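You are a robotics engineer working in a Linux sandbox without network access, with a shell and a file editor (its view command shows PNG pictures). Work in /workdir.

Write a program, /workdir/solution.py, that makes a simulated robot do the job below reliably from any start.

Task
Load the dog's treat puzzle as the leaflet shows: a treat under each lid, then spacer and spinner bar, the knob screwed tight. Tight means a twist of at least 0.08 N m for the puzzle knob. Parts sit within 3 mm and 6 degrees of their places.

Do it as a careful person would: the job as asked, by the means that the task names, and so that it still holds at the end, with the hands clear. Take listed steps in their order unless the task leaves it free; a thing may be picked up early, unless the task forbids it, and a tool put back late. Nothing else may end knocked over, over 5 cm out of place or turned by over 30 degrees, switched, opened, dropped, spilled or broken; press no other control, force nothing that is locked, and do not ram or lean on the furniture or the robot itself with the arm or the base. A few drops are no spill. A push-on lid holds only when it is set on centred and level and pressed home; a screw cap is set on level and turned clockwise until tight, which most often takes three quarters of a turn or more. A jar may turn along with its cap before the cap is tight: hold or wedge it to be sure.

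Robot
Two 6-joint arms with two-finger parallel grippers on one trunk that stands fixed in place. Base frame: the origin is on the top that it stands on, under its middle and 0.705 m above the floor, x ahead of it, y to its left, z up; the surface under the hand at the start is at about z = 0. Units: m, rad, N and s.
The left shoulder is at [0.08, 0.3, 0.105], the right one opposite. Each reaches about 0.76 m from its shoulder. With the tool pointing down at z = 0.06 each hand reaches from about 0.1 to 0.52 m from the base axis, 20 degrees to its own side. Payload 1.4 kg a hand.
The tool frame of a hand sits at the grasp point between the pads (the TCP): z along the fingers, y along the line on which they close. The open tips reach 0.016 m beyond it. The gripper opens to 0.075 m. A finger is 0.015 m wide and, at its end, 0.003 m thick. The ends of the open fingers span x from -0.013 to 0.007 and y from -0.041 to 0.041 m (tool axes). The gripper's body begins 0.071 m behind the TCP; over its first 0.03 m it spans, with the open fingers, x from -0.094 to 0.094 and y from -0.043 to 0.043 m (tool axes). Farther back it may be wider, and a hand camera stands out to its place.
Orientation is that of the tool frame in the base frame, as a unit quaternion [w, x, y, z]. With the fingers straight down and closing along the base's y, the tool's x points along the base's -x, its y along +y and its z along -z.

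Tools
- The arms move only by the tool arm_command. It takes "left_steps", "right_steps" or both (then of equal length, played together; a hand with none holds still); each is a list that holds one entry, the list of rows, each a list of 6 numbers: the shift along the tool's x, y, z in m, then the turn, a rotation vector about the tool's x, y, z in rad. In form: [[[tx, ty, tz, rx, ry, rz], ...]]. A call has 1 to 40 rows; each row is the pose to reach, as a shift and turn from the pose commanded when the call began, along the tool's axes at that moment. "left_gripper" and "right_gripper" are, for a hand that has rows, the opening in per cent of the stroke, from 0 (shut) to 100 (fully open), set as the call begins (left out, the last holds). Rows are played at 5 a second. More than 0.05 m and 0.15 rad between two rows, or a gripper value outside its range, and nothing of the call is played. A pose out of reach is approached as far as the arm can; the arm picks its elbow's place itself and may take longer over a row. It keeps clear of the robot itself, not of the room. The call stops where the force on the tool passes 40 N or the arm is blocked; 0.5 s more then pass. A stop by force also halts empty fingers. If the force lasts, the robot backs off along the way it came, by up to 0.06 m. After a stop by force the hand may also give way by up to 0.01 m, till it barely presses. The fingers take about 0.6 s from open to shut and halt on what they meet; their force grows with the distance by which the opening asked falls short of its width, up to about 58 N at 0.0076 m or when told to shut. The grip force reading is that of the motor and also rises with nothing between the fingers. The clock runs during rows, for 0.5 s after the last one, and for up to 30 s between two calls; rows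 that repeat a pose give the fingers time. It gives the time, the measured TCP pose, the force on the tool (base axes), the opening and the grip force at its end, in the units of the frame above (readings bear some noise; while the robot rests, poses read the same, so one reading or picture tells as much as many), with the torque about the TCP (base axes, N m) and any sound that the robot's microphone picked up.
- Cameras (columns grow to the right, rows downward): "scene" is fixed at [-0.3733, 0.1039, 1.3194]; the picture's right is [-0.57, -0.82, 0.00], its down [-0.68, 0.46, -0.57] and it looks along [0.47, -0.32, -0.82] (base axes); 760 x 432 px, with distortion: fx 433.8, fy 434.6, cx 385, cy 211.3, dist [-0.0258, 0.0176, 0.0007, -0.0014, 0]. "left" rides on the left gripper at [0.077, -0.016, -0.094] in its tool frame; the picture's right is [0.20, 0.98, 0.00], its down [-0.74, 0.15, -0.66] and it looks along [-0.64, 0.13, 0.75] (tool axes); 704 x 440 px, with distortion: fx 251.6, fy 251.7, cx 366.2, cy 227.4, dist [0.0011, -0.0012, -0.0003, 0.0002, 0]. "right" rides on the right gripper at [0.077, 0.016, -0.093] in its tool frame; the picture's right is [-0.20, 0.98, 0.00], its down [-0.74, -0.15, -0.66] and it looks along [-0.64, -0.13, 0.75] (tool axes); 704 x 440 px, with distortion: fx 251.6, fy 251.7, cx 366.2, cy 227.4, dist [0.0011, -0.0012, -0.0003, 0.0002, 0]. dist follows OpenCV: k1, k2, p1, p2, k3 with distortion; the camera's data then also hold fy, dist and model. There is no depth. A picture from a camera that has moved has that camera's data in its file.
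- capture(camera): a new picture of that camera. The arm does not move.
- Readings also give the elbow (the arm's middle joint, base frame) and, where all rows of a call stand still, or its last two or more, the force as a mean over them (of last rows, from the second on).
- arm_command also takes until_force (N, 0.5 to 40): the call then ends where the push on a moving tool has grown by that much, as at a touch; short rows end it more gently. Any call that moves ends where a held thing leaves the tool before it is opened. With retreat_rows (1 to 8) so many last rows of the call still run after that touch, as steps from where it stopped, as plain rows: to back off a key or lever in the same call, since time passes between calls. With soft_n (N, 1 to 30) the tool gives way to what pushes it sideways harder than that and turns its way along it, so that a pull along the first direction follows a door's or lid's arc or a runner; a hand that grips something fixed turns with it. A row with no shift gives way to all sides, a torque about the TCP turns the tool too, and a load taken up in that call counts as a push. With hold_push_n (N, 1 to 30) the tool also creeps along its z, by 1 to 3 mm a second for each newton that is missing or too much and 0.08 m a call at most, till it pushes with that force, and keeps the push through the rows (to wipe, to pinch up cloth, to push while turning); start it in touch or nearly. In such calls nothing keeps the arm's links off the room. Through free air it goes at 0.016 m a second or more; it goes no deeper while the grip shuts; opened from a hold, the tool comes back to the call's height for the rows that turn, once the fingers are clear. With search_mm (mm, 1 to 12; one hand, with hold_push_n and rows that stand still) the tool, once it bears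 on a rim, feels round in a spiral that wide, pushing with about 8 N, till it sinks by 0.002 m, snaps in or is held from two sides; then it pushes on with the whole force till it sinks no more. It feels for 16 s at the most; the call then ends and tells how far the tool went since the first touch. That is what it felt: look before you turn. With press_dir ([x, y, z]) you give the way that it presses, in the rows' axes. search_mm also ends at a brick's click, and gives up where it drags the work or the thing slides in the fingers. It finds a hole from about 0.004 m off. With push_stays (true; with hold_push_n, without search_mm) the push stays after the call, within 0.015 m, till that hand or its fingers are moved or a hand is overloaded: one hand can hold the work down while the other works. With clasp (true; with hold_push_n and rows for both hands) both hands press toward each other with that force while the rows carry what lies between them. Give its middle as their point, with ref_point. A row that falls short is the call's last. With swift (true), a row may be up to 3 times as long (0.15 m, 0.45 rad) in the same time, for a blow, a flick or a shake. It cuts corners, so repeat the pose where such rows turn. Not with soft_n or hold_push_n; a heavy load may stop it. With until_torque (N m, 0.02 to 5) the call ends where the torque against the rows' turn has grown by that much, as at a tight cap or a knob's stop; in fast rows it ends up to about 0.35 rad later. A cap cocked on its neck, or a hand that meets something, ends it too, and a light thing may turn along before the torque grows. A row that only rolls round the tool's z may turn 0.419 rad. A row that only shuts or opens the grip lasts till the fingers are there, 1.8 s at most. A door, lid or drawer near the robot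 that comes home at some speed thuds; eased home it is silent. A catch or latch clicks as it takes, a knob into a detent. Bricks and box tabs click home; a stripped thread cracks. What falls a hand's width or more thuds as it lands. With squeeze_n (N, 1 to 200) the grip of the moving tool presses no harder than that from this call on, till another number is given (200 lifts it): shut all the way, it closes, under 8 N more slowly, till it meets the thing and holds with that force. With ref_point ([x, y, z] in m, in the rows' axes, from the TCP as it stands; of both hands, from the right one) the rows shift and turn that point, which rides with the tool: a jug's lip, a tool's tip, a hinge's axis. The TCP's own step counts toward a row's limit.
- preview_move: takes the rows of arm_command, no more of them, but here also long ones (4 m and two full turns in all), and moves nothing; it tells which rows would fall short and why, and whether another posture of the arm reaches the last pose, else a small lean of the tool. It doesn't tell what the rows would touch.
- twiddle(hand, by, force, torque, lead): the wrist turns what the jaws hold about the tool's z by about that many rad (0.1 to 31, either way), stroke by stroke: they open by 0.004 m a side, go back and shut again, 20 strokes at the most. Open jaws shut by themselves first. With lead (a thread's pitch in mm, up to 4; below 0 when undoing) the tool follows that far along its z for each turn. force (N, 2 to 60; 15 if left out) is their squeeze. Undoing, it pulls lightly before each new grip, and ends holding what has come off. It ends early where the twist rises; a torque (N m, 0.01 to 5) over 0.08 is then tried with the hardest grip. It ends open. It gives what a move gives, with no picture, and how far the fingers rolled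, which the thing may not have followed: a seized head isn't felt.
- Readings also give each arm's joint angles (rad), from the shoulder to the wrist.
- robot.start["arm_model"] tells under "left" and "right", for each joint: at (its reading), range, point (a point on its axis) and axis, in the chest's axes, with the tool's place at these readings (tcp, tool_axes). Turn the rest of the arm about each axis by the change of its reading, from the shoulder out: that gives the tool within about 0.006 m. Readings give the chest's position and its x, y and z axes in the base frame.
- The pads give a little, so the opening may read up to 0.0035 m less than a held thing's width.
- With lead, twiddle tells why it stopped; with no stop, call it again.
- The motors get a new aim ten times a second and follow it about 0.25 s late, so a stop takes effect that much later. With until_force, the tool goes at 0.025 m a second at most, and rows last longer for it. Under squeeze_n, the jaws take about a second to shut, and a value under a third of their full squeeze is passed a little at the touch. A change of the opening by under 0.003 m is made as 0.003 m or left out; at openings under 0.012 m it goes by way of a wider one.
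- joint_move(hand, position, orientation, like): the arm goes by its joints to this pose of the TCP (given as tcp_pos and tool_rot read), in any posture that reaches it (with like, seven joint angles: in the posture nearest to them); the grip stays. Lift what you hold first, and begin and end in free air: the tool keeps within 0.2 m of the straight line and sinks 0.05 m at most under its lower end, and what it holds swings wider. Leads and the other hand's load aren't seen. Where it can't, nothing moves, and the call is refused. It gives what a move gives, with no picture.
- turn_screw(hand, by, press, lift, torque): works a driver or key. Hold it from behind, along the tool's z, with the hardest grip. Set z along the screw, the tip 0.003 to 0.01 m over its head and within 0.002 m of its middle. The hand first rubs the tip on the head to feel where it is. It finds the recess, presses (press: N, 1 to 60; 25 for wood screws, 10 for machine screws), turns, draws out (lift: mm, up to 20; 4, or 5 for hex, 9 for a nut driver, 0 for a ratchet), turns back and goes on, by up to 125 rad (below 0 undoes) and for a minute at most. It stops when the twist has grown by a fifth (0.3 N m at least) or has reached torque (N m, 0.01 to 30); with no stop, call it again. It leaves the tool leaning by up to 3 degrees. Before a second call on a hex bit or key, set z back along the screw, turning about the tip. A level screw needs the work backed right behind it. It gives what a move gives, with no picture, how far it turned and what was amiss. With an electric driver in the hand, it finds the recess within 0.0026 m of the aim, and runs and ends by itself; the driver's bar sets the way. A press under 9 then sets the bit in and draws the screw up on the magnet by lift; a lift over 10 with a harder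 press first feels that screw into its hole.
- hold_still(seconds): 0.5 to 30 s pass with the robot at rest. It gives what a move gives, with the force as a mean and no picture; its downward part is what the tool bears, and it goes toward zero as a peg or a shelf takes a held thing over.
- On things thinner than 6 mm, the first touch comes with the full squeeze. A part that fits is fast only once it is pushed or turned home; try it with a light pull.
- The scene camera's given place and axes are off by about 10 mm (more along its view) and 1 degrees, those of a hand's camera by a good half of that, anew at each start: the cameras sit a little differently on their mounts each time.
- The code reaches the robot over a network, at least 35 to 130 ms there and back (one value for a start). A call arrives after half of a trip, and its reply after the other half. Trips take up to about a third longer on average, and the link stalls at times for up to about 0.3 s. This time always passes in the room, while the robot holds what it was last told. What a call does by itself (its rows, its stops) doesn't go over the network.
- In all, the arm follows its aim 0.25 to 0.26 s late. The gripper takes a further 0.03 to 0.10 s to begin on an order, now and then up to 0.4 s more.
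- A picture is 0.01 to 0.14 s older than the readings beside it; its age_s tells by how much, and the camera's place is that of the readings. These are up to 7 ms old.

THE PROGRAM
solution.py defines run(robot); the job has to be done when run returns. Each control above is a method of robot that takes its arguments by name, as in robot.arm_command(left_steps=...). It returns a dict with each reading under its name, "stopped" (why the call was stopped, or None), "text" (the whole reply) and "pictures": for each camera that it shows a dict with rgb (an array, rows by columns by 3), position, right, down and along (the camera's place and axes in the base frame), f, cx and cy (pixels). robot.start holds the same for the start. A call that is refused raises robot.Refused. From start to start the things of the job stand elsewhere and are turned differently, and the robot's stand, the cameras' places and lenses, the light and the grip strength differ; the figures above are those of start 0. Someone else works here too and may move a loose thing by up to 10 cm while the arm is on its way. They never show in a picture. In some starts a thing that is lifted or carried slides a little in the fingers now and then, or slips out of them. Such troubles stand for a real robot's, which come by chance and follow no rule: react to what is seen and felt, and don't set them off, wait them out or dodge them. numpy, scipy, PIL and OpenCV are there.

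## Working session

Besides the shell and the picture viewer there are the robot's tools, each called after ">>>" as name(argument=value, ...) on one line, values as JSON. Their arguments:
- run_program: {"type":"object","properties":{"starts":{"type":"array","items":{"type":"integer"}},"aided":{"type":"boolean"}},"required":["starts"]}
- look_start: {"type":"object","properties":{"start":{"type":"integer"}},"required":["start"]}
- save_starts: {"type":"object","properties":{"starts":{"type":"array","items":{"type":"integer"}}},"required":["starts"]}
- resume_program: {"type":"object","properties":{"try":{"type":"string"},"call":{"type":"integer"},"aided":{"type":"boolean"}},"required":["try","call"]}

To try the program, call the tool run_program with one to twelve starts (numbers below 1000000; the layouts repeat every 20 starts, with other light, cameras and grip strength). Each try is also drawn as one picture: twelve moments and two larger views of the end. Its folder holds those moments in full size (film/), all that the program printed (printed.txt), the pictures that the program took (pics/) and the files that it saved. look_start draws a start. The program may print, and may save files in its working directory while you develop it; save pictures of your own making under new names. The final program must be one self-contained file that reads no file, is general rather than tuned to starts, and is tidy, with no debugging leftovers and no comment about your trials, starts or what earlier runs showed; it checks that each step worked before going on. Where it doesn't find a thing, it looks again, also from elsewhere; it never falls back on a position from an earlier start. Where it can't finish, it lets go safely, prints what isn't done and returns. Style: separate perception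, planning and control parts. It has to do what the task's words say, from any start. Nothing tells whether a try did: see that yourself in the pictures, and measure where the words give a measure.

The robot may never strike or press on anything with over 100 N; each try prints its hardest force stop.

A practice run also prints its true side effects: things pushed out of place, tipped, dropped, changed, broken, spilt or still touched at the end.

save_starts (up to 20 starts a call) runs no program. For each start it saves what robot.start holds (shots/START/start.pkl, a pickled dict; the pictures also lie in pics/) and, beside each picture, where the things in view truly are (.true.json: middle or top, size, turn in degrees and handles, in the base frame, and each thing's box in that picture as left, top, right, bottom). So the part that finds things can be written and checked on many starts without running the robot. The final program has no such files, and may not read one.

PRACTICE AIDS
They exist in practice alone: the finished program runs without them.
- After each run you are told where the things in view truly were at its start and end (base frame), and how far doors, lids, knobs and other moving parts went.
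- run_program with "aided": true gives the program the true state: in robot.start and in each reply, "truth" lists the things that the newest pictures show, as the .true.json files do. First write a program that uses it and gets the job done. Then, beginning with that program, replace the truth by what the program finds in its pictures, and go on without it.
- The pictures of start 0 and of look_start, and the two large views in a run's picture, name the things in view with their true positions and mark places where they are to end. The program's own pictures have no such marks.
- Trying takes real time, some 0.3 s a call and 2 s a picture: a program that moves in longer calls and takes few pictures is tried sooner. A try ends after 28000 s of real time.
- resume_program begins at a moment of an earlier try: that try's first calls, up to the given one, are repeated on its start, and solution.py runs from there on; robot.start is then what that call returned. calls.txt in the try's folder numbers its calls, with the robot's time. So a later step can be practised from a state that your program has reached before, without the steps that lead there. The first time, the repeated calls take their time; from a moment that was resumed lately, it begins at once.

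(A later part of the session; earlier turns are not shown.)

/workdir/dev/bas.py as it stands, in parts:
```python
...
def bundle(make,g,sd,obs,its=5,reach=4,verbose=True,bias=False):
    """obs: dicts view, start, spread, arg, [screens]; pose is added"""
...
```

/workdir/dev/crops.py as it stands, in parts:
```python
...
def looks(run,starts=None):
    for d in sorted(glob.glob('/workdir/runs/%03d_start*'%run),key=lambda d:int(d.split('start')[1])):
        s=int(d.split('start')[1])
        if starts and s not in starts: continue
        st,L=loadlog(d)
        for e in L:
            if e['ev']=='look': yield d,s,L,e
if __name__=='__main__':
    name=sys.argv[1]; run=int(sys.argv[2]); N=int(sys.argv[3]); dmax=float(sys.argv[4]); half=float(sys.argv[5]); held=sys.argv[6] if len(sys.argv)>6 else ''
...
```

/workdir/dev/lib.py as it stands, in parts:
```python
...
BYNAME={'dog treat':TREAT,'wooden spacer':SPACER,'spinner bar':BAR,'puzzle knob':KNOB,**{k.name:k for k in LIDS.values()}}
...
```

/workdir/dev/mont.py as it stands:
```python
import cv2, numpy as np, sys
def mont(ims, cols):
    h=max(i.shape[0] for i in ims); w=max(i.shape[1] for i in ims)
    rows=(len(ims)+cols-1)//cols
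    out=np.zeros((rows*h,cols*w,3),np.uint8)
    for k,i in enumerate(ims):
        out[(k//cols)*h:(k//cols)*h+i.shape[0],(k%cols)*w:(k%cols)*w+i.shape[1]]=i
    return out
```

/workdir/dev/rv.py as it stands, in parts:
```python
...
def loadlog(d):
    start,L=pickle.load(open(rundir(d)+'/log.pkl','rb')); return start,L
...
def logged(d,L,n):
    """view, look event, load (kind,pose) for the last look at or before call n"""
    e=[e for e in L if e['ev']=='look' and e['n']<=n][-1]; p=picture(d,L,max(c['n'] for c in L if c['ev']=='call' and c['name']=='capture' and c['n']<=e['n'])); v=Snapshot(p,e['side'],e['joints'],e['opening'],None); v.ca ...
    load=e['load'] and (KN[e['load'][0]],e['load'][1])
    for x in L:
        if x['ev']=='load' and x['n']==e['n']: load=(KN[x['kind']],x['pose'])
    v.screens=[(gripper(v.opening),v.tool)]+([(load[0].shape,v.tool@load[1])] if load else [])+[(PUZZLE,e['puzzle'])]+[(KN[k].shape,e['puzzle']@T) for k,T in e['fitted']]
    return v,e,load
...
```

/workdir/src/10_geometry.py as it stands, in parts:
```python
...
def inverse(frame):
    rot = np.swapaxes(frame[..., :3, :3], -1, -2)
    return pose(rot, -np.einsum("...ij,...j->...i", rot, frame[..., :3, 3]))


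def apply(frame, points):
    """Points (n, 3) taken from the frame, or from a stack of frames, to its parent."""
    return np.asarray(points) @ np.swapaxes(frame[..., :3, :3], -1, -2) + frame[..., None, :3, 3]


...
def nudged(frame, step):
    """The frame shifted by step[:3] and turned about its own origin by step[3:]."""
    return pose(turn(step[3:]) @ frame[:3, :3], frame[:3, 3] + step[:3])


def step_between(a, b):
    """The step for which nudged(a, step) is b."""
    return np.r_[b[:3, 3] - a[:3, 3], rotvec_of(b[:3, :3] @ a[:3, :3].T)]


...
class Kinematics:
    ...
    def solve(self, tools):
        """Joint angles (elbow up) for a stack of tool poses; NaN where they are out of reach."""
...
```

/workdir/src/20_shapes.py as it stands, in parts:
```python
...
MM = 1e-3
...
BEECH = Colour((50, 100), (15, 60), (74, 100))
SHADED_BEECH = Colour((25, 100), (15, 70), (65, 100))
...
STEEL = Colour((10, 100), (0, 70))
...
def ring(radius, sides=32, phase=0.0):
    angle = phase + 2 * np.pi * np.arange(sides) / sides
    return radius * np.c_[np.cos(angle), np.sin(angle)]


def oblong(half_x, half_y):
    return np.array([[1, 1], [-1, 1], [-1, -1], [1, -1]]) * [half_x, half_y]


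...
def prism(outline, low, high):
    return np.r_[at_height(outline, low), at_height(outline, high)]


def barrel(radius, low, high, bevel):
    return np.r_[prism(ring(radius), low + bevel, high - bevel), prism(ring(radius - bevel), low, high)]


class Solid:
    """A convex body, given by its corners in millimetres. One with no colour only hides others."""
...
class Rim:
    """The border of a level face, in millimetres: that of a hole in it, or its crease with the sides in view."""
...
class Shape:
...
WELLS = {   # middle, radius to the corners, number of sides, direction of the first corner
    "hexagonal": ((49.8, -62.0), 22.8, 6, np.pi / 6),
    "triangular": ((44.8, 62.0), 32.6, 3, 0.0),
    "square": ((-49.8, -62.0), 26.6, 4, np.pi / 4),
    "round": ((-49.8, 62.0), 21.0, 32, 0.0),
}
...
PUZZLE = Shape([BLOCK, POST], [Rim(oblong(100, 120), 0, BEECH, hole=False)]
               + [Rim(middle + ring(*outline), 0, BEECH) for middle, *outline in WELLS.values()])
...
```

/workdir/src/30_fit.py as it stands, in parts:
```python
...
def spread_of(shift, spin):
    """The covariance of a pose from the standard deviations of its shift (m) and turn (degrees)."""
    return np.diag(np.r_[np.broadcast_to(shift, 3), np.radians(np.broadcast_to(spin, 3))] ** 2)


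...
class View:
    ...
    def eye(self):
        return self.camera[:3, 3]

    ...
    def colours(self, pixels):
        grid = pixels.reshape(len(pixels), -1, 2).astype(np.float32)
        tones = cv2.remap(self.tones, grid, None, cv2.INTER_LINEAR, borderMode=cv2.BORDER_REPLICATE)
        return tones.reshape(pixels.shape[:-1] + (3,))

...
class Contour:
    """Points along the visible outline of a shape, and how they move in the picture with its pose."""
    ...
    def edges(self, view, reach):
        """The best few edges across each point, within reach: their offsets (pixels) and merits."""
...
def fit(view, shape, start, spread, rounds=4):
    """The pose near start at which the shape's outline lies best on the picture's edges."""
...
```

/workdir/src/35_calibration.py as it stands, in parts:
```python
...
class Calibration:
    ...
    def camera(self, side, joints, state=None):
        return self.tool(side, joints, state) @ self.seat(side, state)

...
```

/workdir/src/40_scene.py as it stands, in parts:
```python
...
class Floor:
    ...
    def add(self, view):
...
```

View /workdir/view/a.png

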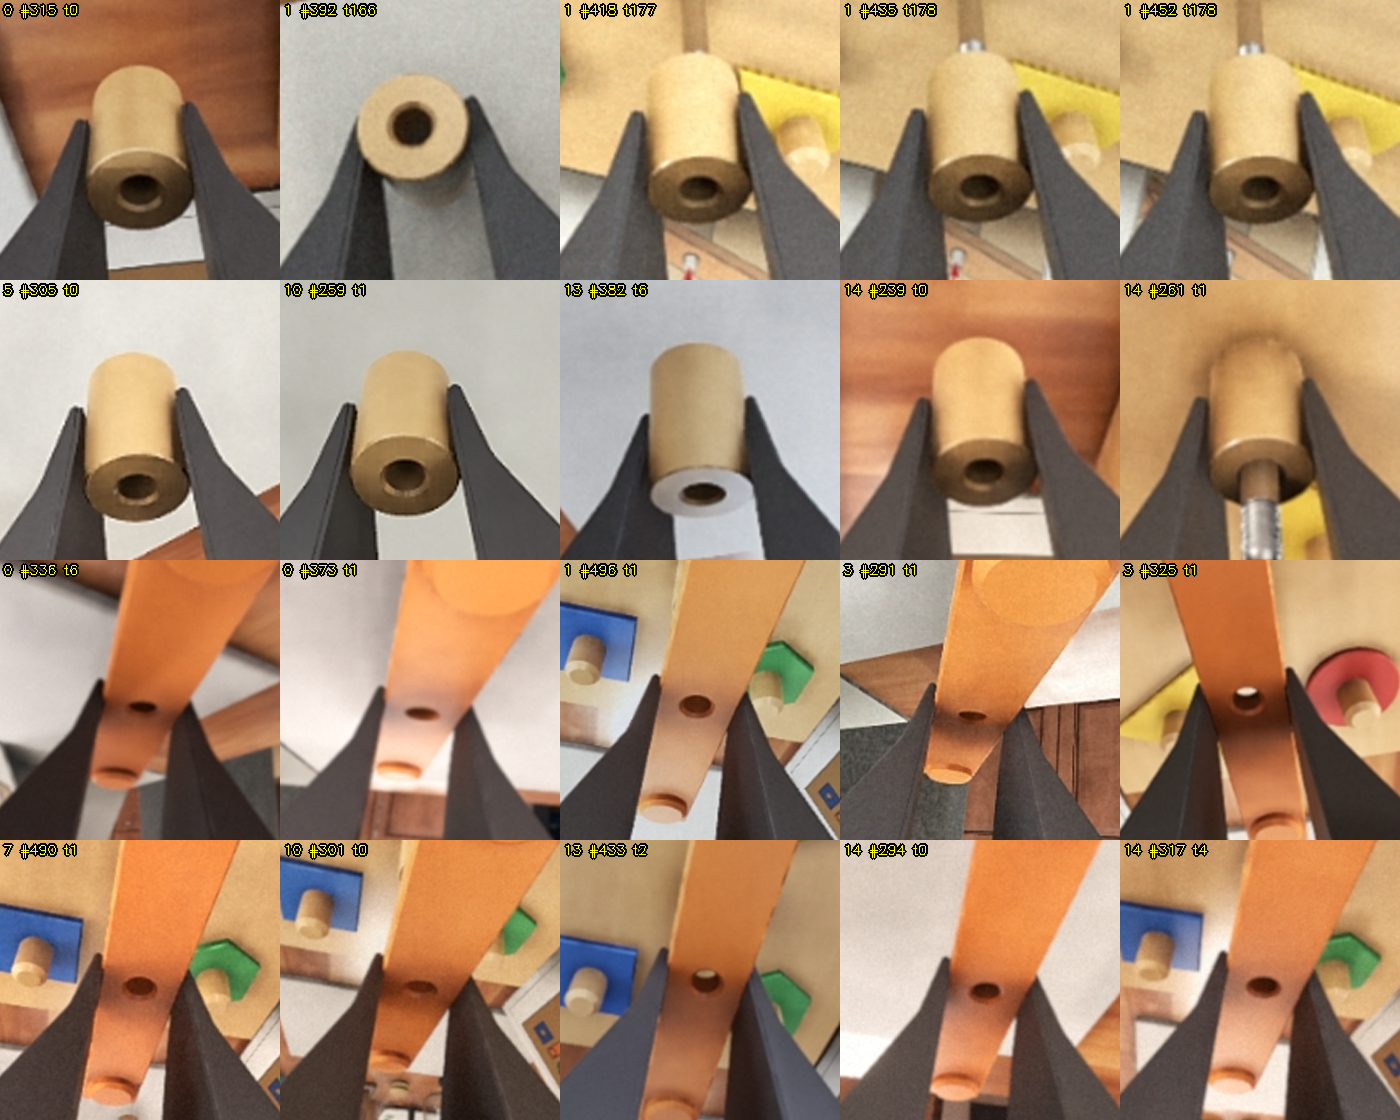

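```bash
cd /workdir/dev && cat bas.py; python - <<'E'
from rv import *
S={}
for d in glob.glob('/workdir/runs/006*'):
    st,L=loadlog(d)
    for e in L:
        if e['ev']=='look':
            for t in e['truth']:
                if 'size' in t and t.get('tilt',0)==0: S.setdefault(t['name'],set()).add((tuple(t['size']),tuple(t.get('foot_top_z',()))))
for k in list(BYNAME)+['treat puzzle']: print(k,sorted(S[k])[:9])
print([t for t in L[-5]['reply'].get('truth',[]) if t['name']=='treat puzzle'] if L[-5]['ev']=='call' else '')
E
```

```text
from lib import *
def sdist(view,shape,frame,px,owner):
    out=np.zeros(len(px)); pieces=[p for p in shape.solids+shape.rims if p.colour]
    for i,p in enumerate(pieces):
        m=owner==i
        if not m.any(): continue
        c=p.corners if isinstance(p,Solid) else p.edges[:,0]
        eq=ConvexHull(view.project(apply(frame,c))).equations
        d=(px[m]@eq[:,:2].T+eq[:,2]).max(1)
        if isinstance(p,Rim) and (p.away[0]@(c[0]-c.mean(0)))<0: d=-d
        out[m]=d
    return out
def bundle(make,g,sd,obs,its=5,reach=4,verbose=True,bias=False):
    """obs: dicts view, start, spread, arg, [screens]; pose is added"""
    g=np.array(g,float); g0=g.copy(); n=len(g); sd=np.broadcast_to(sd,n)
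    for it in range(its):
        H=np.diag(sd**-2.); b=(g-g0)/sd**2; R=[]; cache={}
        for o in obs:
          App=np.linalg.inv(o['spread']); Agp=np.zeros((n,6)); bp=None
          for v,a in o.get('views') or [(o['view'],o.get('arg'))]:
            if a not in cache: cache[a]=[make(g,a)]+[make(g+np.eye(n)[i]*0.02,a) for i in range(n)]
            sh=cache[a]
            if 'pose' not in o: o['pose']=fit(v,sh[0],o['start'],o['spread'],o.get('screens',())).pose
            c=Contour(v,sh[0],o['pose'],o.get('screens',()))
            if len(c.points)<10: continue
            rr=max(2,reach*(1-it/its)); off,mer=c.edges(v,rr); k=np.argmax(mer*np.exp(-(off/rr)**2),1); i=np.arange(len(k)); off,mer=off[i,k],mer[i,k]; ok=mer>0.3
            if ok.sum()<10: continue
            px=(c.pixels+off[:,None]*c.normals)[ok]; ow=c.owner[ok]
            r=sdist(v,sh[0],o['pose'],px,ow); Jg=np.array([(sdist(v,s,o['pose'],px,ow)-r)/0.02 for s in sh[1:]]).T; Jp=-c.motion[ok]
            w=1/(1+(r/(rr/4))**2)/0.5**2; P=np.linalg.inv(o['spread']); back=step_between(o['start'],o['pose'])
            App=App+Jp.T@(Jp*w[:,None]); Agp=Agp+Jg.T@(Jp*w[:,None]); bp=Jp.T@(w*r)+(P@back if bp is None else bp)
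            H+=Jg.T@(Jg*w[:,None]); b+=Jg.T@(w*r); R+=list(r); o['res']=np.median(abs(r))
          if bp is not None: K=Agp@np.linalg.inv(App); H-=K@Agp.T; b-=K@bp; o['sol']=(App,Agp,bp)
        d=-np.linalg.solve(H,b); g+=d
        for o in obs:
            if 'sol' in o: App,Agp,bp=o.pop('sol'); o['pose']=nudged(o['pose'],-np.linalg.solve(App,bp+Agp.T@d))
        if verbose: print(it,len(R),'med %.3f'%np.median(np.abs(R)),g)
    print('sd',np.sqrt(np.diag(np.linalg.inv(H))))
    return g
dog treat [((0.019, 0.019, 0.018), (0.0, 0.018)), ((0.019, 0.019, 0.018), (0.007, 0.025)), ((0.019, 0.019, 0.018), (0.009, 0.027)), ((0.019, 0.019, 0.018), (0.041, 0.059)), ((0.019, 0.019, 0.018), (0.041, 0.06)), ((0.019, 0.019, 0.018), (0.042, 0.06)), ((0.019, 0.019, 0.018), (0.042, 0.061)), ((0.019, 0.019, 0.018), (0.043, 0.061)), ((0.019, 0.019, 0.018), (0.048, 0.066))]
wooden spacer [((0.024, 0.024, 0.036), (0.0, 0.036)), ((0.024, 0.024, 0.036), (0.009, 0.045)), ((0.024, 0.024, 0.036), (0.037, 0.073)), ((0.024, 0.024, 0.036), (0.048, 0.084)), ((0.024, 0.024, 0.036), (0.056, 0.092)), ((0.024, 0.024, 0.036), (0.057, 0.093)), ((0.024, 0.024, 0.036), (0.06, 0.096)), ((0.024, 0.024, 0.036), (0.11, 0.146))]
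spinner bar [((0.17, 0.026, 0.016), (0.0, 0.016)), ((0.17, 0.026, 0.016), (0.009, 0.025)), ((0.17, 0.026, 0.016), (0.027, 0.044)), ((0.17, 0.026, 0.016), (0.03, 0.047)), ((0.17, 0.026, 0.016), (0.032, 0.048)), ((0.17, 0.026, 0.016), (0.037, 0.053)), ((0.17, 0.026, 0.016), (0.042, 0.059)), ((0.17, 0.026, 0.016), (0.049, 0.065)), ((0.17, 0.026, 0.016), (0.052, 0.068))]
puzzle knob [((0.029, 0.029, 0.016), (0.0, 0.016)), ((0.029, 0.029, 0.016), (0.009, 0.025)), ((0.029, 0.029, 0.016), (0.048, 0.064)), ((0.029, 0.029, 0.016), (0.05, 0.066))]
triangular lid [((0.071, 0.062, 0.035), (0.009, 0.044)), ((0.071, 0.062, 0.035), (0.029, 0.064)), ((0.071, 0.062, 0.035), (0.037, 0.073)), ((0.071, 0.062, 0.035), (0.047, 0.082)), ((0.071, 0.062, 0.035), (0.05, 0.086)), ((0.071, 0.062, 0.035), (0.057, 0.092)), ((0.071, 0.062, 0.035), (0.058, 0.094))]
hexagonal lid [((0.055, 0.048, 0.035), (0.0, 0.035)), ((0.055, 0.048, 0.035), (0.009, 0.044)), ((0.055, 0.048, 0.035), (0.029, 0.064)), ((0.055, 0.048, 0.035), (0.029, 0.065)), ((0.055, 0.048, 0.035), (0.035, 0.07)), ((0.055, 0.048, 0.035), (0.036, 0.071)), ((0.055, 0.048, 0.035), (0.038, 0.073)), ((0.055, 0.048, 0.035), (0.039, 0.074)), ((0.055, 0.048, 0.035), (0.039, 0.075))]
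round lid [((0.05, 0.05, 0.035), (0.009, 0.044)), ((0.05, 0.05, 0.035), (0.029, 0.064)), ((0.05, 0.05, 0.035), (0.041, 0.076)), ((0.05, 0.05, 0.035), (0.042, 0.077)), ((0.05, 0.05, 0.035), (0.042, 0.078)), ((0.05, 0.05, 0.035), (0.05, 0.085)), ((0.05, 0.05, 0.035), (0.051, 0.086)), ((0.05, 0.05, 0.035), (0.051, 0.087)), ((0.05, 0.05, 0.035), (0.052, 0.087))]
square lid [((0.046, 0.046, 0.035), (0.0, 0.035)), ((0.046, 0.046, 0.035), (0.009, 0.044)), ((0.046, 0.046, 0.035), (0.027, 0.062)), ((0.046, 0.046, 0.035), (0.029, 0.064)), ((0.046, 0.046, 0.035), (0.031, 0.067)), ((0.046, 0.046, 0.035), (0.038, 0.073)), ((0.046, 0.046, 0.035), (0.039, 0.074)), ((0.046, 0.046, 0.035), (0.04, 0.075)), ((0.046, 0.046, 0.035), (0.042, 0.077))]
treat puzzle [((0.24, 0.2, 0.097), (0.0, 0.097))]
[{'name': 'treat puzzle', 'centre': [0.268, 0.09, 0.049], 'size': [0.24, 0.2, 0.097], 'yaw': -90.0, 'tilt': 0, 'foot_top_z': [0.0, 0.097]}]
```

```bash
cd /workdir && grep -hE "SETBACK|STOPPED|REFUSED|GAVE|Trace" runs/006*/printed.txt -H | sed 's/runs.006_//; s/.printed.txt//' | grep -v "knob" | cut -c1-150; for s in 10 14; do echo; echo start $s; sed -n '/TASK spinner/,/TASK knob/p' runs/006_start$s/printed.txt | grep -v -E "look_at|plan" | tail -n 13 | cut -c1-170; done
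```

```text
start0:195 319s SETBACK the puzzle is not where it was
start0:261 393s SETBACK the square lid does not go in
start0:336 501s SETBACK the spinner bar cannot be fitted as it is held
start0:352 524s SETBACK the spinner bar cannot be fitted as it is held
start0:369 546s SETBACK the spinner bar cannot be fitted as it is held
start0:386 566s SETBACK the spinner bar cannot be fitted as it is held
start0:394 576s GAVE UP the spinner bar would not go in its place
start0:417 629s SETBACK the hand cannot get there
start1:474 542s SETBACK the spinner bar cannot be fitted as it is held
start10:283 440s SETBACK the spinner bar cannot be fitted as it is held
start10:317 492s STOPPED arm_command stopped in row 5 (right hand): the arm was blocked (forearm on something outside); the commanded pose is now the 
start10:317 492s SETBACK stopped in row 5 (right hand): the arm was blocked (forearm on something outside); the commanded pose is now the measured one
start13:123 184s SETBACK the fingers did not close on the treat
start13:225 312s SETBACK the hexagonal lid does not go in
start13:344 450s SETBACK the round lid is not where it was
start13:378 494s SETBACK the spacer cannot be fitted as it is held
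start14: 34  66s SETBACK the treat is not where it was
start5:186 264s SETBACK the hexagonal lid does not go in
start5:326 464s SETBACK no grasp suits the spinner bar
start5:366 554s SETBACK the spinner bar is not where it was
start5:471 777s GAVE UP no spinner bar is to be found
start7: 99 151s SETBACK the treat is not where it was
start7:355 439s SETBACK the spacer is not where it was
start7:370 461s SETBACK the spacer is not where it was
start7:416 552s GAVE UP no spacer is to be found
start7:447 606s SETBACK the spinner bar looks different each time

start 10
283 440s   load True loc 2 hand [2.4 0.5 12.7] puz [183.2 391.7 21.4] tilt [5.2] w 25.0 err [1.2 -2.6 -2.9] yaw [-2.8] tilt 5/0
283 440s SETBACK the spinner bar cannot be fitted as it is held
285 443s   set_down [320.0 200.0 16.5] [1.4]
287 447s   load True loc False hand [2.7 0.9 14.2] puz [44.2 364.0 4.0] tilt [6.8] w 25.0 err [4.0 0.1 -4.1] yaw [-0.3] tilt 7/6
297 461s   grip w 25.5 f 24.9
299 463s   load True loc 10 hand [1.4 1.1 14.6] puz [30.2 369.5 21.1] tilt [1.3] w 25.0 err [3.2 0.1 -4.0] yaw [-0.1] tilt 1/0
301 468s   load True loc 6 hand [0.6 1.5 16.2] puz [0.6 0.9 79.4] tilt [2.1] w 25.0 err [1.1 -4.5 -6.5] yaw [0.9] tilt 2/0
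305 472s   load True loc 6 hand [0.3 1.5 16.5] puz [0.0 -0.4 71.3] tilt [0.2] w 25.0 err [0.5 -5.9 -6.7] yaw [0.9] tilt 0/3
306 474s   lowered to 19.1 of 16.0 F [1.2, -4.1, 2.7]
307 475s   lowered to 18.2 of -2.5 F [4.1, -6.3, 10.6]
308 475s   load True loc 5 hand [0.4 1.5 16.4] puz [-0.8 0.6 61.6] tilt [1.9] w 25.0 err [0.7 -6.1 -7.4] yaw [0.7] tilt 2/4
311 478s   measured spinner bar sup 0.14 share 0.78 [1.2 0.1 -0.2] [-1.2 0.6 1.4] err [25.6 -6.7 27.8] yaw [-1.0] tilt 1/170 puzzle [266.3 -161.7 36.0] [-0.4] true [0.267
311 478s == TASK knob

start 14
282 412s   load True loc False hand [-0.4 1.3 15.0] puz [98.4 381.1 2.9] tilt [0.6] w 25.0 err [5.2 3.0 -6.3] yaw [0.3] tilt 1/1
292 425s   grip w 25.5 f 22.9
294 427s   load True loc False hand [-0.5 0.9 14.6] puz [89.0 381.0 25.5] tilt [1.1] w 25.0 err [3.7 2.9 -4.8] yaw [0.0] tilt 1/0
298 435s   load True loc 8 hand [-0.5 0.8 14.1] puz [1.9 0.9 82.6] tilt [0.8] w 25.0 err [1.8 -2.4 -5.5] yaw [-0.3] tilt 1/0
302 439s   load True loc 3 hand [-0.5 1.0 14.6] puz [-1.4 0.2 69.0] tilt [1.4] w 25.0 err [1.5 -2.2 -5.1] yaw [0.3] tilt 1/1
306 443s   load True loc 5 hand [-0.5 1.1 15.0] puz [-0.6 1.5 68.4] tilt [0.9] w 25.0 err [1.3 -2.1 -5.6] yaw [0.4] tilt 1/1
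310 447s   load True loc 1 hand [-0.9 1.3 15.5] puz [-0.9 -0.1 69.5] tilt [0.5] w 25.0 err [1.9 -2.7 -6.6] yaw [1.0] tilt 1/2
314 450s   load True loc 5 hand [-1.0 1.4 15.7] puz [-0.2 0.4 69.2] tilt [0.2] w 25.0 err [1.6 -3.3 -6.8] yaw [0.3] tilt 0/2
315 452s   lowered to 20.4 of 16.0 F [1.2, -1.3, 0.5]
316 454s   lowered to 18.9 of -2.5 F [1.2, -2.3, 8.6]
317 454s   load True loc 9 hand [-1.0 1.4 15.8] puz [-0.7 0.7 62.0] tilt [1.6] w 25.0 err [2.2 -4.2 -7.0] yaw [1.2] tilt 2/4
320 457s   measured spinner bar sup 0.19 share 0.83 [0.5 -1.9 -1.3] [-8.9 0.3 -2.2] err [21.4 -2.8 24.6] yaw [-0.3] tilt 9/87 puzzle [317.8 -60.9 35.9] [-0.1] true [0.317
320 457s == TASK knob
```

```bash
cd /workdir && grep -hE "lowered" runs/006*/printed.txt -H | sed 's/runs.006_start//; s/.printed.txt//' | awk '{ if ($(NF-4)=="0.0"||$(NF-4)=="52.0"||$(NF-4)=="16.0") printf "%s %s:%s/%s  ", $1,$2,$(NF-6),$(NF-4)}' | fold -w 200; echo; grep -h "grip w" runs/006*/printed.txt | awk '{printf "%s/%s ", $(NF-2),$NF}' | fold -w 200
```

```text
0:153 252s:2.9/0.0  0:176 290s:1.5/0.0  0:225 364s:7.6/0.0  0:231 368s:7.8/0.0  0:241 376s:8.6/0.0  0:252 386s:9.1/0.0  0:259 391s:7.9/0.0  0:283 424s:1.2/0.0  0:302 450s:-0.7/0.0  0:322 478s:52.8/52.
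0  1:225 270s:3.7/0.0  1:259 309s:2.2/0.0  1:319 366s:0.3/0.0  1:359 408s:1.6/0.0  1:426 493s:57.9/52.0  1:436 501s:60.0/52.0  1:453 515s:51.2/52.0  1:531 602s:20.4/16.0  10:156 253s:3.5/0.0  10:181 2
84s:2.4/0.0  10:216 344s:2.6/0.0  10:245 382s:1.0/0.0  10:266 412s:51.9/52.0  10:306 474s:19.1/16.0  13:174 269s:9.7/0.0  13:184 278s:8.3/0.0  13:192 285s:8.7/0.0  13:209 299s:9.8/0.0  13:223 311s:9.5
/0.0  13:274 362s:3.1/0.0  13:296 391s:1.9/0.0  13:330 434s:1.5/0.0  13:365 476s:0.5/0.0  13:401 526s:54.2/52.0  13:455 591s:15.3/16.0  14:140 226s:0.2/0.0  14:166 261s:2.0/0.0  14:199 302s:0.2/0.0  1
4:225 335s:0.8/0.0  14:259 377s:52.9/52.0  14:315 452s:20.4/16.0  3:175 250s:2.5/0.0  3:195 280s:2.5/0.0  3:218 309s:0.3/0.0  3:254 355s:0.0/0.0  3:275 383s:51.3/52.0  3:326 462s:16.4/16.0  5:140 225s
:8.5/0.0  5:144 228s:9.4/0.0  5:164 246s:9.4/0.0  5:170 251s:9.4/0.0  5:184 263s:9.6/0.0  5:210 299s:4.2/0.0  5:231 326s:1.2/0.0  5:267 378s:2.5/0.0  5:291 414s:0.3/0.0  5:316 446s:52.1/52.0  7:167 24
3s:-0.0/0.0  7:206 284s:1.3/0.0  7:247 335s:5.6/0.0  7:300 376s:2.9/0.0  7:340 422s:0.9/0.0  7:503 666s:16.7/16.0  
18.5/8.0 18.5/6.8 18.5/6.8 19.0/2.8 17.0/22.1 17.0/23.2 17.0/20.5 17.0/21.2 17.0/21.4 17.0/21.4 17.0/21.5 23.0/21.3 25.5/20.8 25.3/21.9 25.3/21.5 25.3/22.1 18.5/6.9 18.7/4.8 18.5/4.6 18.7/5.0 16.9/23.
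1 16.9/22.4 16.9/22.5 16.9/21.8 22.9/22.7 22.9/23.5 25.5/24.7 25.5/24.2 28.9/23.1 18.7/3.8 18.5/6.2 18.5/6.5 18.7/6.2 16.8/21.9 16.9/22.4 16.9/23.5 17.0/23.4 16.9/23.0 16.9/23.5 22.9/23.1 25.5/23.2 25
.5/24.9 28.5/23.2 18.7/3.7 18.5/6.5 18.5/5.0 0.0/0.0 18.4/7.4 17.0/23.2 17.0/22.4 17.0/23.7 16.8/23.5 16.8/23.6 23.0/24.2 23.0/24.2 25.7/24.5 28.7/25.1 18.7/4.5 18.7/4.1 18.4/8.1 18.4/8.8 17.0/21.3 17
.0/21.0 17.0/21.4 17.0/21.5 23.1/22.5 25.5/24.3 25.5/22.9 28.6/23.6 18.4/6.6 18.4/6.6 18.4/7.5 18.7/3.3 16.8/25.6 16.8/25.7 16.8/25.4 16.8/26.2 17.0/20.8 23.1/26.1 25.3/25.6 25.3/25.5 25.7/21.5 28.6/2
5.9 28.7/20.8 18.4/6.9 18.4/7.5 18.4/6.7 18.7/4.1 17.0/22.2 16.9/20.9 17.0/21.3 17.0/21.2 16.9/21.8 23.2/21.0 18.7/3.6 18.4/4.4 18.4/7.5 18.4/8.6 17.0/26.1 17.0/25.8 17.0/26.2 16.7/25.5 25.5/26.0 
```

```bash
cd /workdir/dev && sed -i 's/fit(v,sh\[0\],o\[.start.\],o\[.spread.\],o.get(.screens.,()))/fit(v,sh[0],o["start"],o["spread"])/; s/c=Contour(v,sh\[0\],o\[.pose.\],o.get(.screens.,()))/c=Contour(v,sh[0],o["pose"])/; s/if isinstance(p,Rim) and (p.away\[0\]@(c\[0\]-c.mean(0)))<0/if isinstance(p,Rim) and p.hole/' bas.py && cat > ba6.py <<'E'
from crops import *
from bas import *
def small(v):
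    v.rgb=None; v.tones=v.tones.astype(np.float32); return v
if __name__=='__main__':
    obs=[]; rng=np.random.default_rng(0)
    for d,s,L,e in looks(6):
        if e['located'] and np.linalg.norm(e['camera'][:3,3]-e['puzzle'][:3,3])<.22 and len(e['fitted'])<2 and rng.random()<.4:
            v,e,load=logged(d,L,e['n']); v.screens=[x for x in v.screens if x[0] is not PUZZLE]; obs.append(dict(view=small(v),start=e['puzzle'],spread=spread_of(1.5*MM,.4),s=s))
    print(len(obs))
    def make(g,a):
        rims=[Rim(g[3*i:3*i+2]+ring(g[3*i+2],*w[2:]),0,BEECH) for i,w in enumerate(WELLS.values())]
        return Shape([Solid(prism(oblong(100,120),g[12],0),SHADED_BEECH),Solid(prism(ring(g[13])+g[16:18],-1,46),STEEL),Solid(barrel(g[14],45,g[15],.8)+[*g[16:18],0],STEEL)],[PUZZLE.rims[0]]+rims)
    g0=[x for w in WELLS.values() for x in (*w[0],w[1])]+[-33,4,4,60,0,0]
    g=bundle(make,g0,2,obs,its=4,reach=3)
    sh=make(g,None); R=[]
    for o in obs:
        v=o['view']; c=Contour(v,sh,o['pose']); off,mer=c.edges(v,2); k=np.argmax(mer*np.exp(-(off/2)**2),1); i=np.arange(len(k)); off,mer=off[i,k],mer[i,k]
        a,b=v.colours(c.pixels-2.5*c.normals)[:,0],v.colours(c.pixels+2.5*c.normals)[:,0]; ok=(mer>.5)&(abs(off)<1.5)
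        R.append(np.c_[c.owner,a-b,off,np.full(len(off),o['s'])][ok])
    R=np.concatenate(R)
    for own in range(8):
        r=R[R[:,0]==own]; print(own,[(lo,len(r[(r[:,1]>lo)&(r[:,1]<=lo+15)]),round(float(np.median(r[(r[:,1]>lo)&(r[:,1]<=lo+15),2])),2)) for lo in range(-45,75,15) if ((r[:,1]>lo)&(r[:,1]<=lo+15)).sum()>30])
    for s in np.unique(R[:,3]): r=R[(R[:,3]==s)&(R[:,0]>=4)]; print(s,'holes %.2f'%np.median(r[:,2]),end='; ')
E
time python ba6.py
```

```text
86
0 16019 med 0.334 [ 49.51 -61.76  22.85  44.54  61.84  32.6  -50.   -61.76  26.61 -50.04  61.81  20.91 -32.66   3.97   3.92  60.24  -0.12   0.05]
1 16006 med 0.216 [ 49.45 -61.69  22.85  44.46  61.82  32.59 -50.06 -61.71  26.61 -50.08  61.77  20.89 -32.55   3.96   3.9   60.39  -0.17   0.06]
2 15821 med 0.202 [ 49.42 -61.66  22.85  44.43  61.81  32.59 -50.07 -61.67  26.59 -50.1   61.75  20.88 -32.49   3.96   3.9   60.46  -0.2    0.07]
3 15797 med 0.195 [ 49.41 -61.64  22.85  44.42  61.81  32.58 -50.07 -61.65  26.58 -50.1   61.75  20.87 -32.46   3.96   3.9   60.52  -0.21   0.08]
sd [0.03 0.02 0.02 0.02 0.02 0.02 0.02 0.03 0.02 0.02 0.02 0.01 0.12 0.   0.01 0.03 0.02 0.02]
0 [(-30, 52, -0.43), (-15, 507, -0.46), (0, 745, -0.12), (15, 2802, -0.06), (30, 2775, -0.02), (45, 397, 0.01)]
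1 [(-30, 618, -0.06), (-15, 355, -0.03)]
2 [(-45, 83, -0.1), (-30, 113, 0.09), (-15, 256, 0.06), (0, 153, -0.05), (15, 35, 0.41), (30, 45, 0.8)]
3 [(0, 316, -0.42), (15, 270, -0.21)]
4 [(15, 40, -0.16), (30, 453, 0.1), (45, 296, 0.02), (60, 128, 0.07)]
5 [(15, 104, -0.34), (30, 648, 0.07), (45, 709, 0.04), (60, 442, 0.06)]
6 [(15, 36, -0.31), (30, 479, 0.02), (45, 298, -0.04), (60, 183, -0.01)]
7 [(15, 42, -0.02), (30, 414, 0.04), (45, 253, -0.02), (60, 155, -0.04)]
0.0 holes -0.02; 1.0 holes 0.06; 3.0 holes 0.01; 5.0 holes 0.05; 7.0 holes 0.05; 10.0 holes -0.07; 13.0 holes 0.03; 14.0 holes 0.16; 
real	0m8.947s
user	0m9.701s
sys	0m0.146s
```

```bash
cd /workdir/dev && cat > /tmp/t.py <<'E'
import sys; sys.path.insert(0,'/workdir/dev')
from ba6 import *
rng=np.random.default_rng(0); R=[]
for d,s,L,e in looks(6):
    if e['located'] and np.linalg.norm(e['camera'][:3,3]-e['puzzle'][:3,3])<.25 and rng.random()<.3:
        v,e,load=logged(d,L,e['n'])
        for sh,T,tag in [(PUZZLE,e['puzzle'],0),(v.screens[0][0],v.tool,10)]:
            T=fit(v,sh,T,spread_of(1.5*MM,.4)).pose; c=Contour(v,sh,T); off,mer=c.edges(v,2); k=np.argmax(mer*np.exp(-(off/2)**2),1); i=np.arange(len(k)); off,mer=off[i,k],mer[i,k]
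            st=np.arange(-2.5,2.6,.5); line=(c.pixels[:,None]+(off[:,None]+st)[...,None]*c.normals[:,None]).astype(np.float32); cols=[]
            for g in (1,2.2):
                im=cv2.GaussianBlur((v.rgb/255.).astype(np.float32)**g,(0,0),.5); p=cv2.remap(im,line,None,cv2.INTER_LINEAR); D=p[:,-1]-p[:,0]
                t=((p-p[:,:1])*D[:,None]).sum(2)/((D*D).sum(1)[:,None]+1e-9); cols.append(off+((.5-t)*.5).sum(1))
            a,b=v.colours(c.pixels-2.5*c.normals)[:,0],v.colours(c.pixels+2.5*c.normals)[:,0]; ok=(mer>.5)&(abs(off)<1.5); P=apply(inverse(T),c.points)
            R.append(np.c_[c.owner+tag,a-b,off,cols[0],cols[1],P][ok])
R=np.concatenate(R)
def show(name,r):
    print(name,[(lo,m.sum().item(),*np.round(np.median(r[m,2:5],0),2).tolist()) for lo in range(-75,75,15) for m in [(r[:,1]>lo)&(r[:,1]<=lo+15)] if m.sum()>40])
top=R[(R[:,0]==0)&(R[:,7]>-1e-4)]
show('far x',top[top[:,5]>.0999]); show('near x',top[top[:,5]<-.0999]); show('side y',top[abs(top[:,6])>.1199]); show('bottom',R[(R[:,0]==0)&(R[:,7]<-.032)]); show('crease',R[R[:,0]==2]); show('holes',R[(R[:,0]>2)&(R[:,0]<10)]); show('finger',R[R[:,0]>=10])
E
python /tmp/t.py
```

```text
far x [(-15, 253, -0.27, -0.09, 0.0), (0, 478, 0.12, 0.03, -0.05), (15, 854, 0.19, -0.23, -0.25), (30, 1392, 0.1, -0.06, -0.17), (45, 303, 0.1, 0.0, -0.15)]
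near x [(0, 126, -0.14, -0.29, -0.33), (15, 634, -0.01, -0.16, -0.23), (30, 351, -0.02, -0.27, -0.35)]
side y [(-30, 55, 0.0, 0.17, 0.26), (-15, 398, -0.23, -0.14, -0.04), (0, 400, 0.0, -0.19, -0.22), (15, 2434, 0.12, -0.09, -0.15), (30, 1799, 0.13, -0.14, -0.24), (45, 199, 0.27, -0.07, -0.22)]
bottom [(0, 52, 0.32, -0.23, -0.44), (15, 384, 0.16, -0.21, -0.27), (30, 861, 0.04, -0.28, -0.37), (45, 64, -0.07, -0.35, -0.47)]
crease [(0, 854, 0.07, 0.25, 0.24), (15, 347, 0.03, -0.03, -0.08), (30, 215, 0.0, -0.27, -0.39), (45, 73, 0.14, -0.09, -0.24)]
holes [(0, 44, -0.61, -1.66, -2.18), (15, 213, -0.05, -0.23, -0.34), (30, 1881, 0.29, 0.15, 0.02), (45, 1522, 0.03, -0.22, -0.4), (60, 837, 0.01, -0.24, -0.51)]
finger [(-75, 601, -0.06, 0.03, 0.23), (-60, 2220, -0.03, 0.06, 0.22), (-45, 2842, -0.15, 0.13, 0.25), (-30, 1828, -0.22, 0.22, 0.34), (-15, 1389, -0.01, 0.32, 0.41), (0, 439, 0.45, 0.32, 0.27), (15, 91, 0.34, 0.06, -0.09)]
```

```bash
cd /workdir/dev && cat > bas.py <<'E'
from lib import *
def sdist(view,shape,frame,px,owner):
    out=np.zeros(len(px)); pieces=[p for p in shape.solids+shape.rims if p.colour]
    for i,p in enumerate(pieces):
        m=owner==i
        if not m.any(): continue
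        c=p.corners if isinstance(p,Solid) else p.edges[:,0]
        P=apply(frame,c)
        if ((P-view.eye)@view.camera[:3,2]).min()<.02 and isinstance(p,Solid):
            E=np.concatenate(np.linspace(*apply(frame,p.edges.reshape(-1,3)).reshape(-1,2,3).transpose(1,0,2),30)); P=E[(E-view.eye)@view.camera[:3,2]>.02]
        loc=(P-view.eye)@view.camera[:3,:3]; eq=ConvexHull(loc[:,:2]/loc[:,2:]*view.focal+view.centre).equations
        d=(px[m]@eq[:,:2].T+eq[:,2]).max(1)
        out[m]=-d if isinstance(p,Rim) and p.hole else d
    return out
def bundle(make,g,sd,obs,its=5,reach=4,verbose=False,bias=.25):
    """obs: dicts views=[(view,arg)], start, spread, [floor: level]; pose is added"""
    g=np.array(g,float); g0=g.copy(); n=len(g); sd=np.broadcast_to(sd,n)*1.
    for it in range(its):
        H=np.diag(sd**-2.); b=(g-g0)/sd**2; R=[]; cache={}
        for o in obs:
          views=o.get('views') or [(o['view'],o.get('arg'))]; m=6+len(views)
          App=np.eye(m)/bias**2; App[:6,:6]=np.linalg.inv(o['spread']); Agp=np.zeros((n,m)); bp=np.zeros(m); used=0
          for j,(v,a) in enumerate(views):
            if a not in cache: cache[a]=[make(g,a)]+[make(g+np.eye(n)[i]*0.02,a) for i in range(n)]
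            sh=cache[a]
            if 'pose' not in o: o['pose']=fit(v,sh[0],o["start"],o["spread"]).pose
            c=Contour(v,sh[0],o["pose"])
            if len(c.points)<10: continue
            rr=max(2,reach*(1-it/its)); off,mer=c.edges(v,rr); k=np.argmax(mer*np.exp(-(off/rr)**2),1); i=np.arange(len(k)); off,mer=off[i,k],mer[i,k]; ok=mer>0.3
            if ok.sum()<10: continue
            px=(c.pixels+off[:,None]*c.normals)[ok]; ow=c.owner[ok]
            r=sdist(v,sh[0],o['pose'],px,ow); Jg=np.array([(sdist(v,s,o['pose'],px,ow)-r)/0.02 for s in sh[1:]]).T; Jp=np.zeros((len(r),m)); Jp[:,:6]=-c.motion[ok]; Jp[:,6+j]=-1
            w=1/(1+(r/(rr/3))**2)/0.5**2*(np.abs(r-off[ok])<.7)
            App+=Jp.T@(Jp*w[:,None]); Agp+=Jg.T@(Jp*w[:,None]); bp+=Jp.T@(w*r); used+=1
            H+=Jg.T@(Jg*w[:,None]); b+=Jg.T@(w*r); R+=list(r); o['res']=np.median(abs(r))
          if used:
            bp[:6]+=np.linalg.inv(o['spread'])@step_between(o['start'],o['pose'])
            K=Agp@np.linalg.inv(App); H-=K@Agp.T; b-=K@bp; o['sol']=(App,Agp,bp)
        d=-np.linalg.solve(H,b); g+=d
        for o in obs:
            if 'sol' in o: App,Agp,bp=o.pop('sol'); st=-np.linalg.solve(App,bp+Agp.T@d); o['pose']=nudged(o['pose'],st[:6]); o['bias']=st[6:]
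        if verbose or it==its-1: print(it,len(R),'med %.3f'%np.median(np.abs(R)),g,'bias %.2f'%np.mean(np.concatenate([o['bias'] for o in obs if 'bias' in o])))
    return g
E
cat > /tmp/t.py <<'E'
import sys; sys.path.insert(0,'/workdir/dev')
from ba6 import *
obs=[]; rng=np.random.default_rng(0)
for d,s,L,e in looks(6):
    if e['located'] and np.linalg.norm(e['camera'][:3,3]-e['puzzle'][:3,3])<.24 and len(e['fitted'])<5 and rng.random()<.3:
        v,e,load=logged(d,L,e['n']); v.screens=[x for x in v.screens if x[0] is not PUZZLE]; obs.append(dict(view=small(v),start=e['puzzle'],spread=spread_of(1.5*MM,.4),s=s))
print(len(obs))
def make(g,a):
    rims=[Rim(g[3*i:3*i+2]+ring(g[3*i+2],*w[2:]),0,BEECH) for i,w in enumerate(WELLS.values())]; o=oblong(g[18],g[19])+[g[20],0]
    return Shape([Solid(prism(o,g[12],0),SHADED_BEECH),Solid(prism(ring(g[13])+g[16:18],-1,46),STEEL),Solid(barrel(g[14],45,g[15],g[21])+[*g[16:18],0],STEEL)],[Rim(o,0,BEECH,hole=False)]+rims)
g0=[50,-62,22.8,45,62,32.6,-50,-62,26.6,-50,62,21]+[-33,4,4,60,0,0,100,120,0,.8]
sd=np.full(len(g0),2.); sd[[0,1,6,7,9,10]]=.003
g=bundle(make,g0,sd,obs,its=6,reach=3)
E
python /tmp/t.py
```

```text
110
5 19457 med 0.302 [ 50.   -62.    23.12  44.97  61.91  33.01 -50.   -62.    26.96 -50.    62.    21.12 -32.87   3.87   3.8   60.86   0.22  -0.11 100.14 120.26   0.32   1.15] bias 0.18
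```

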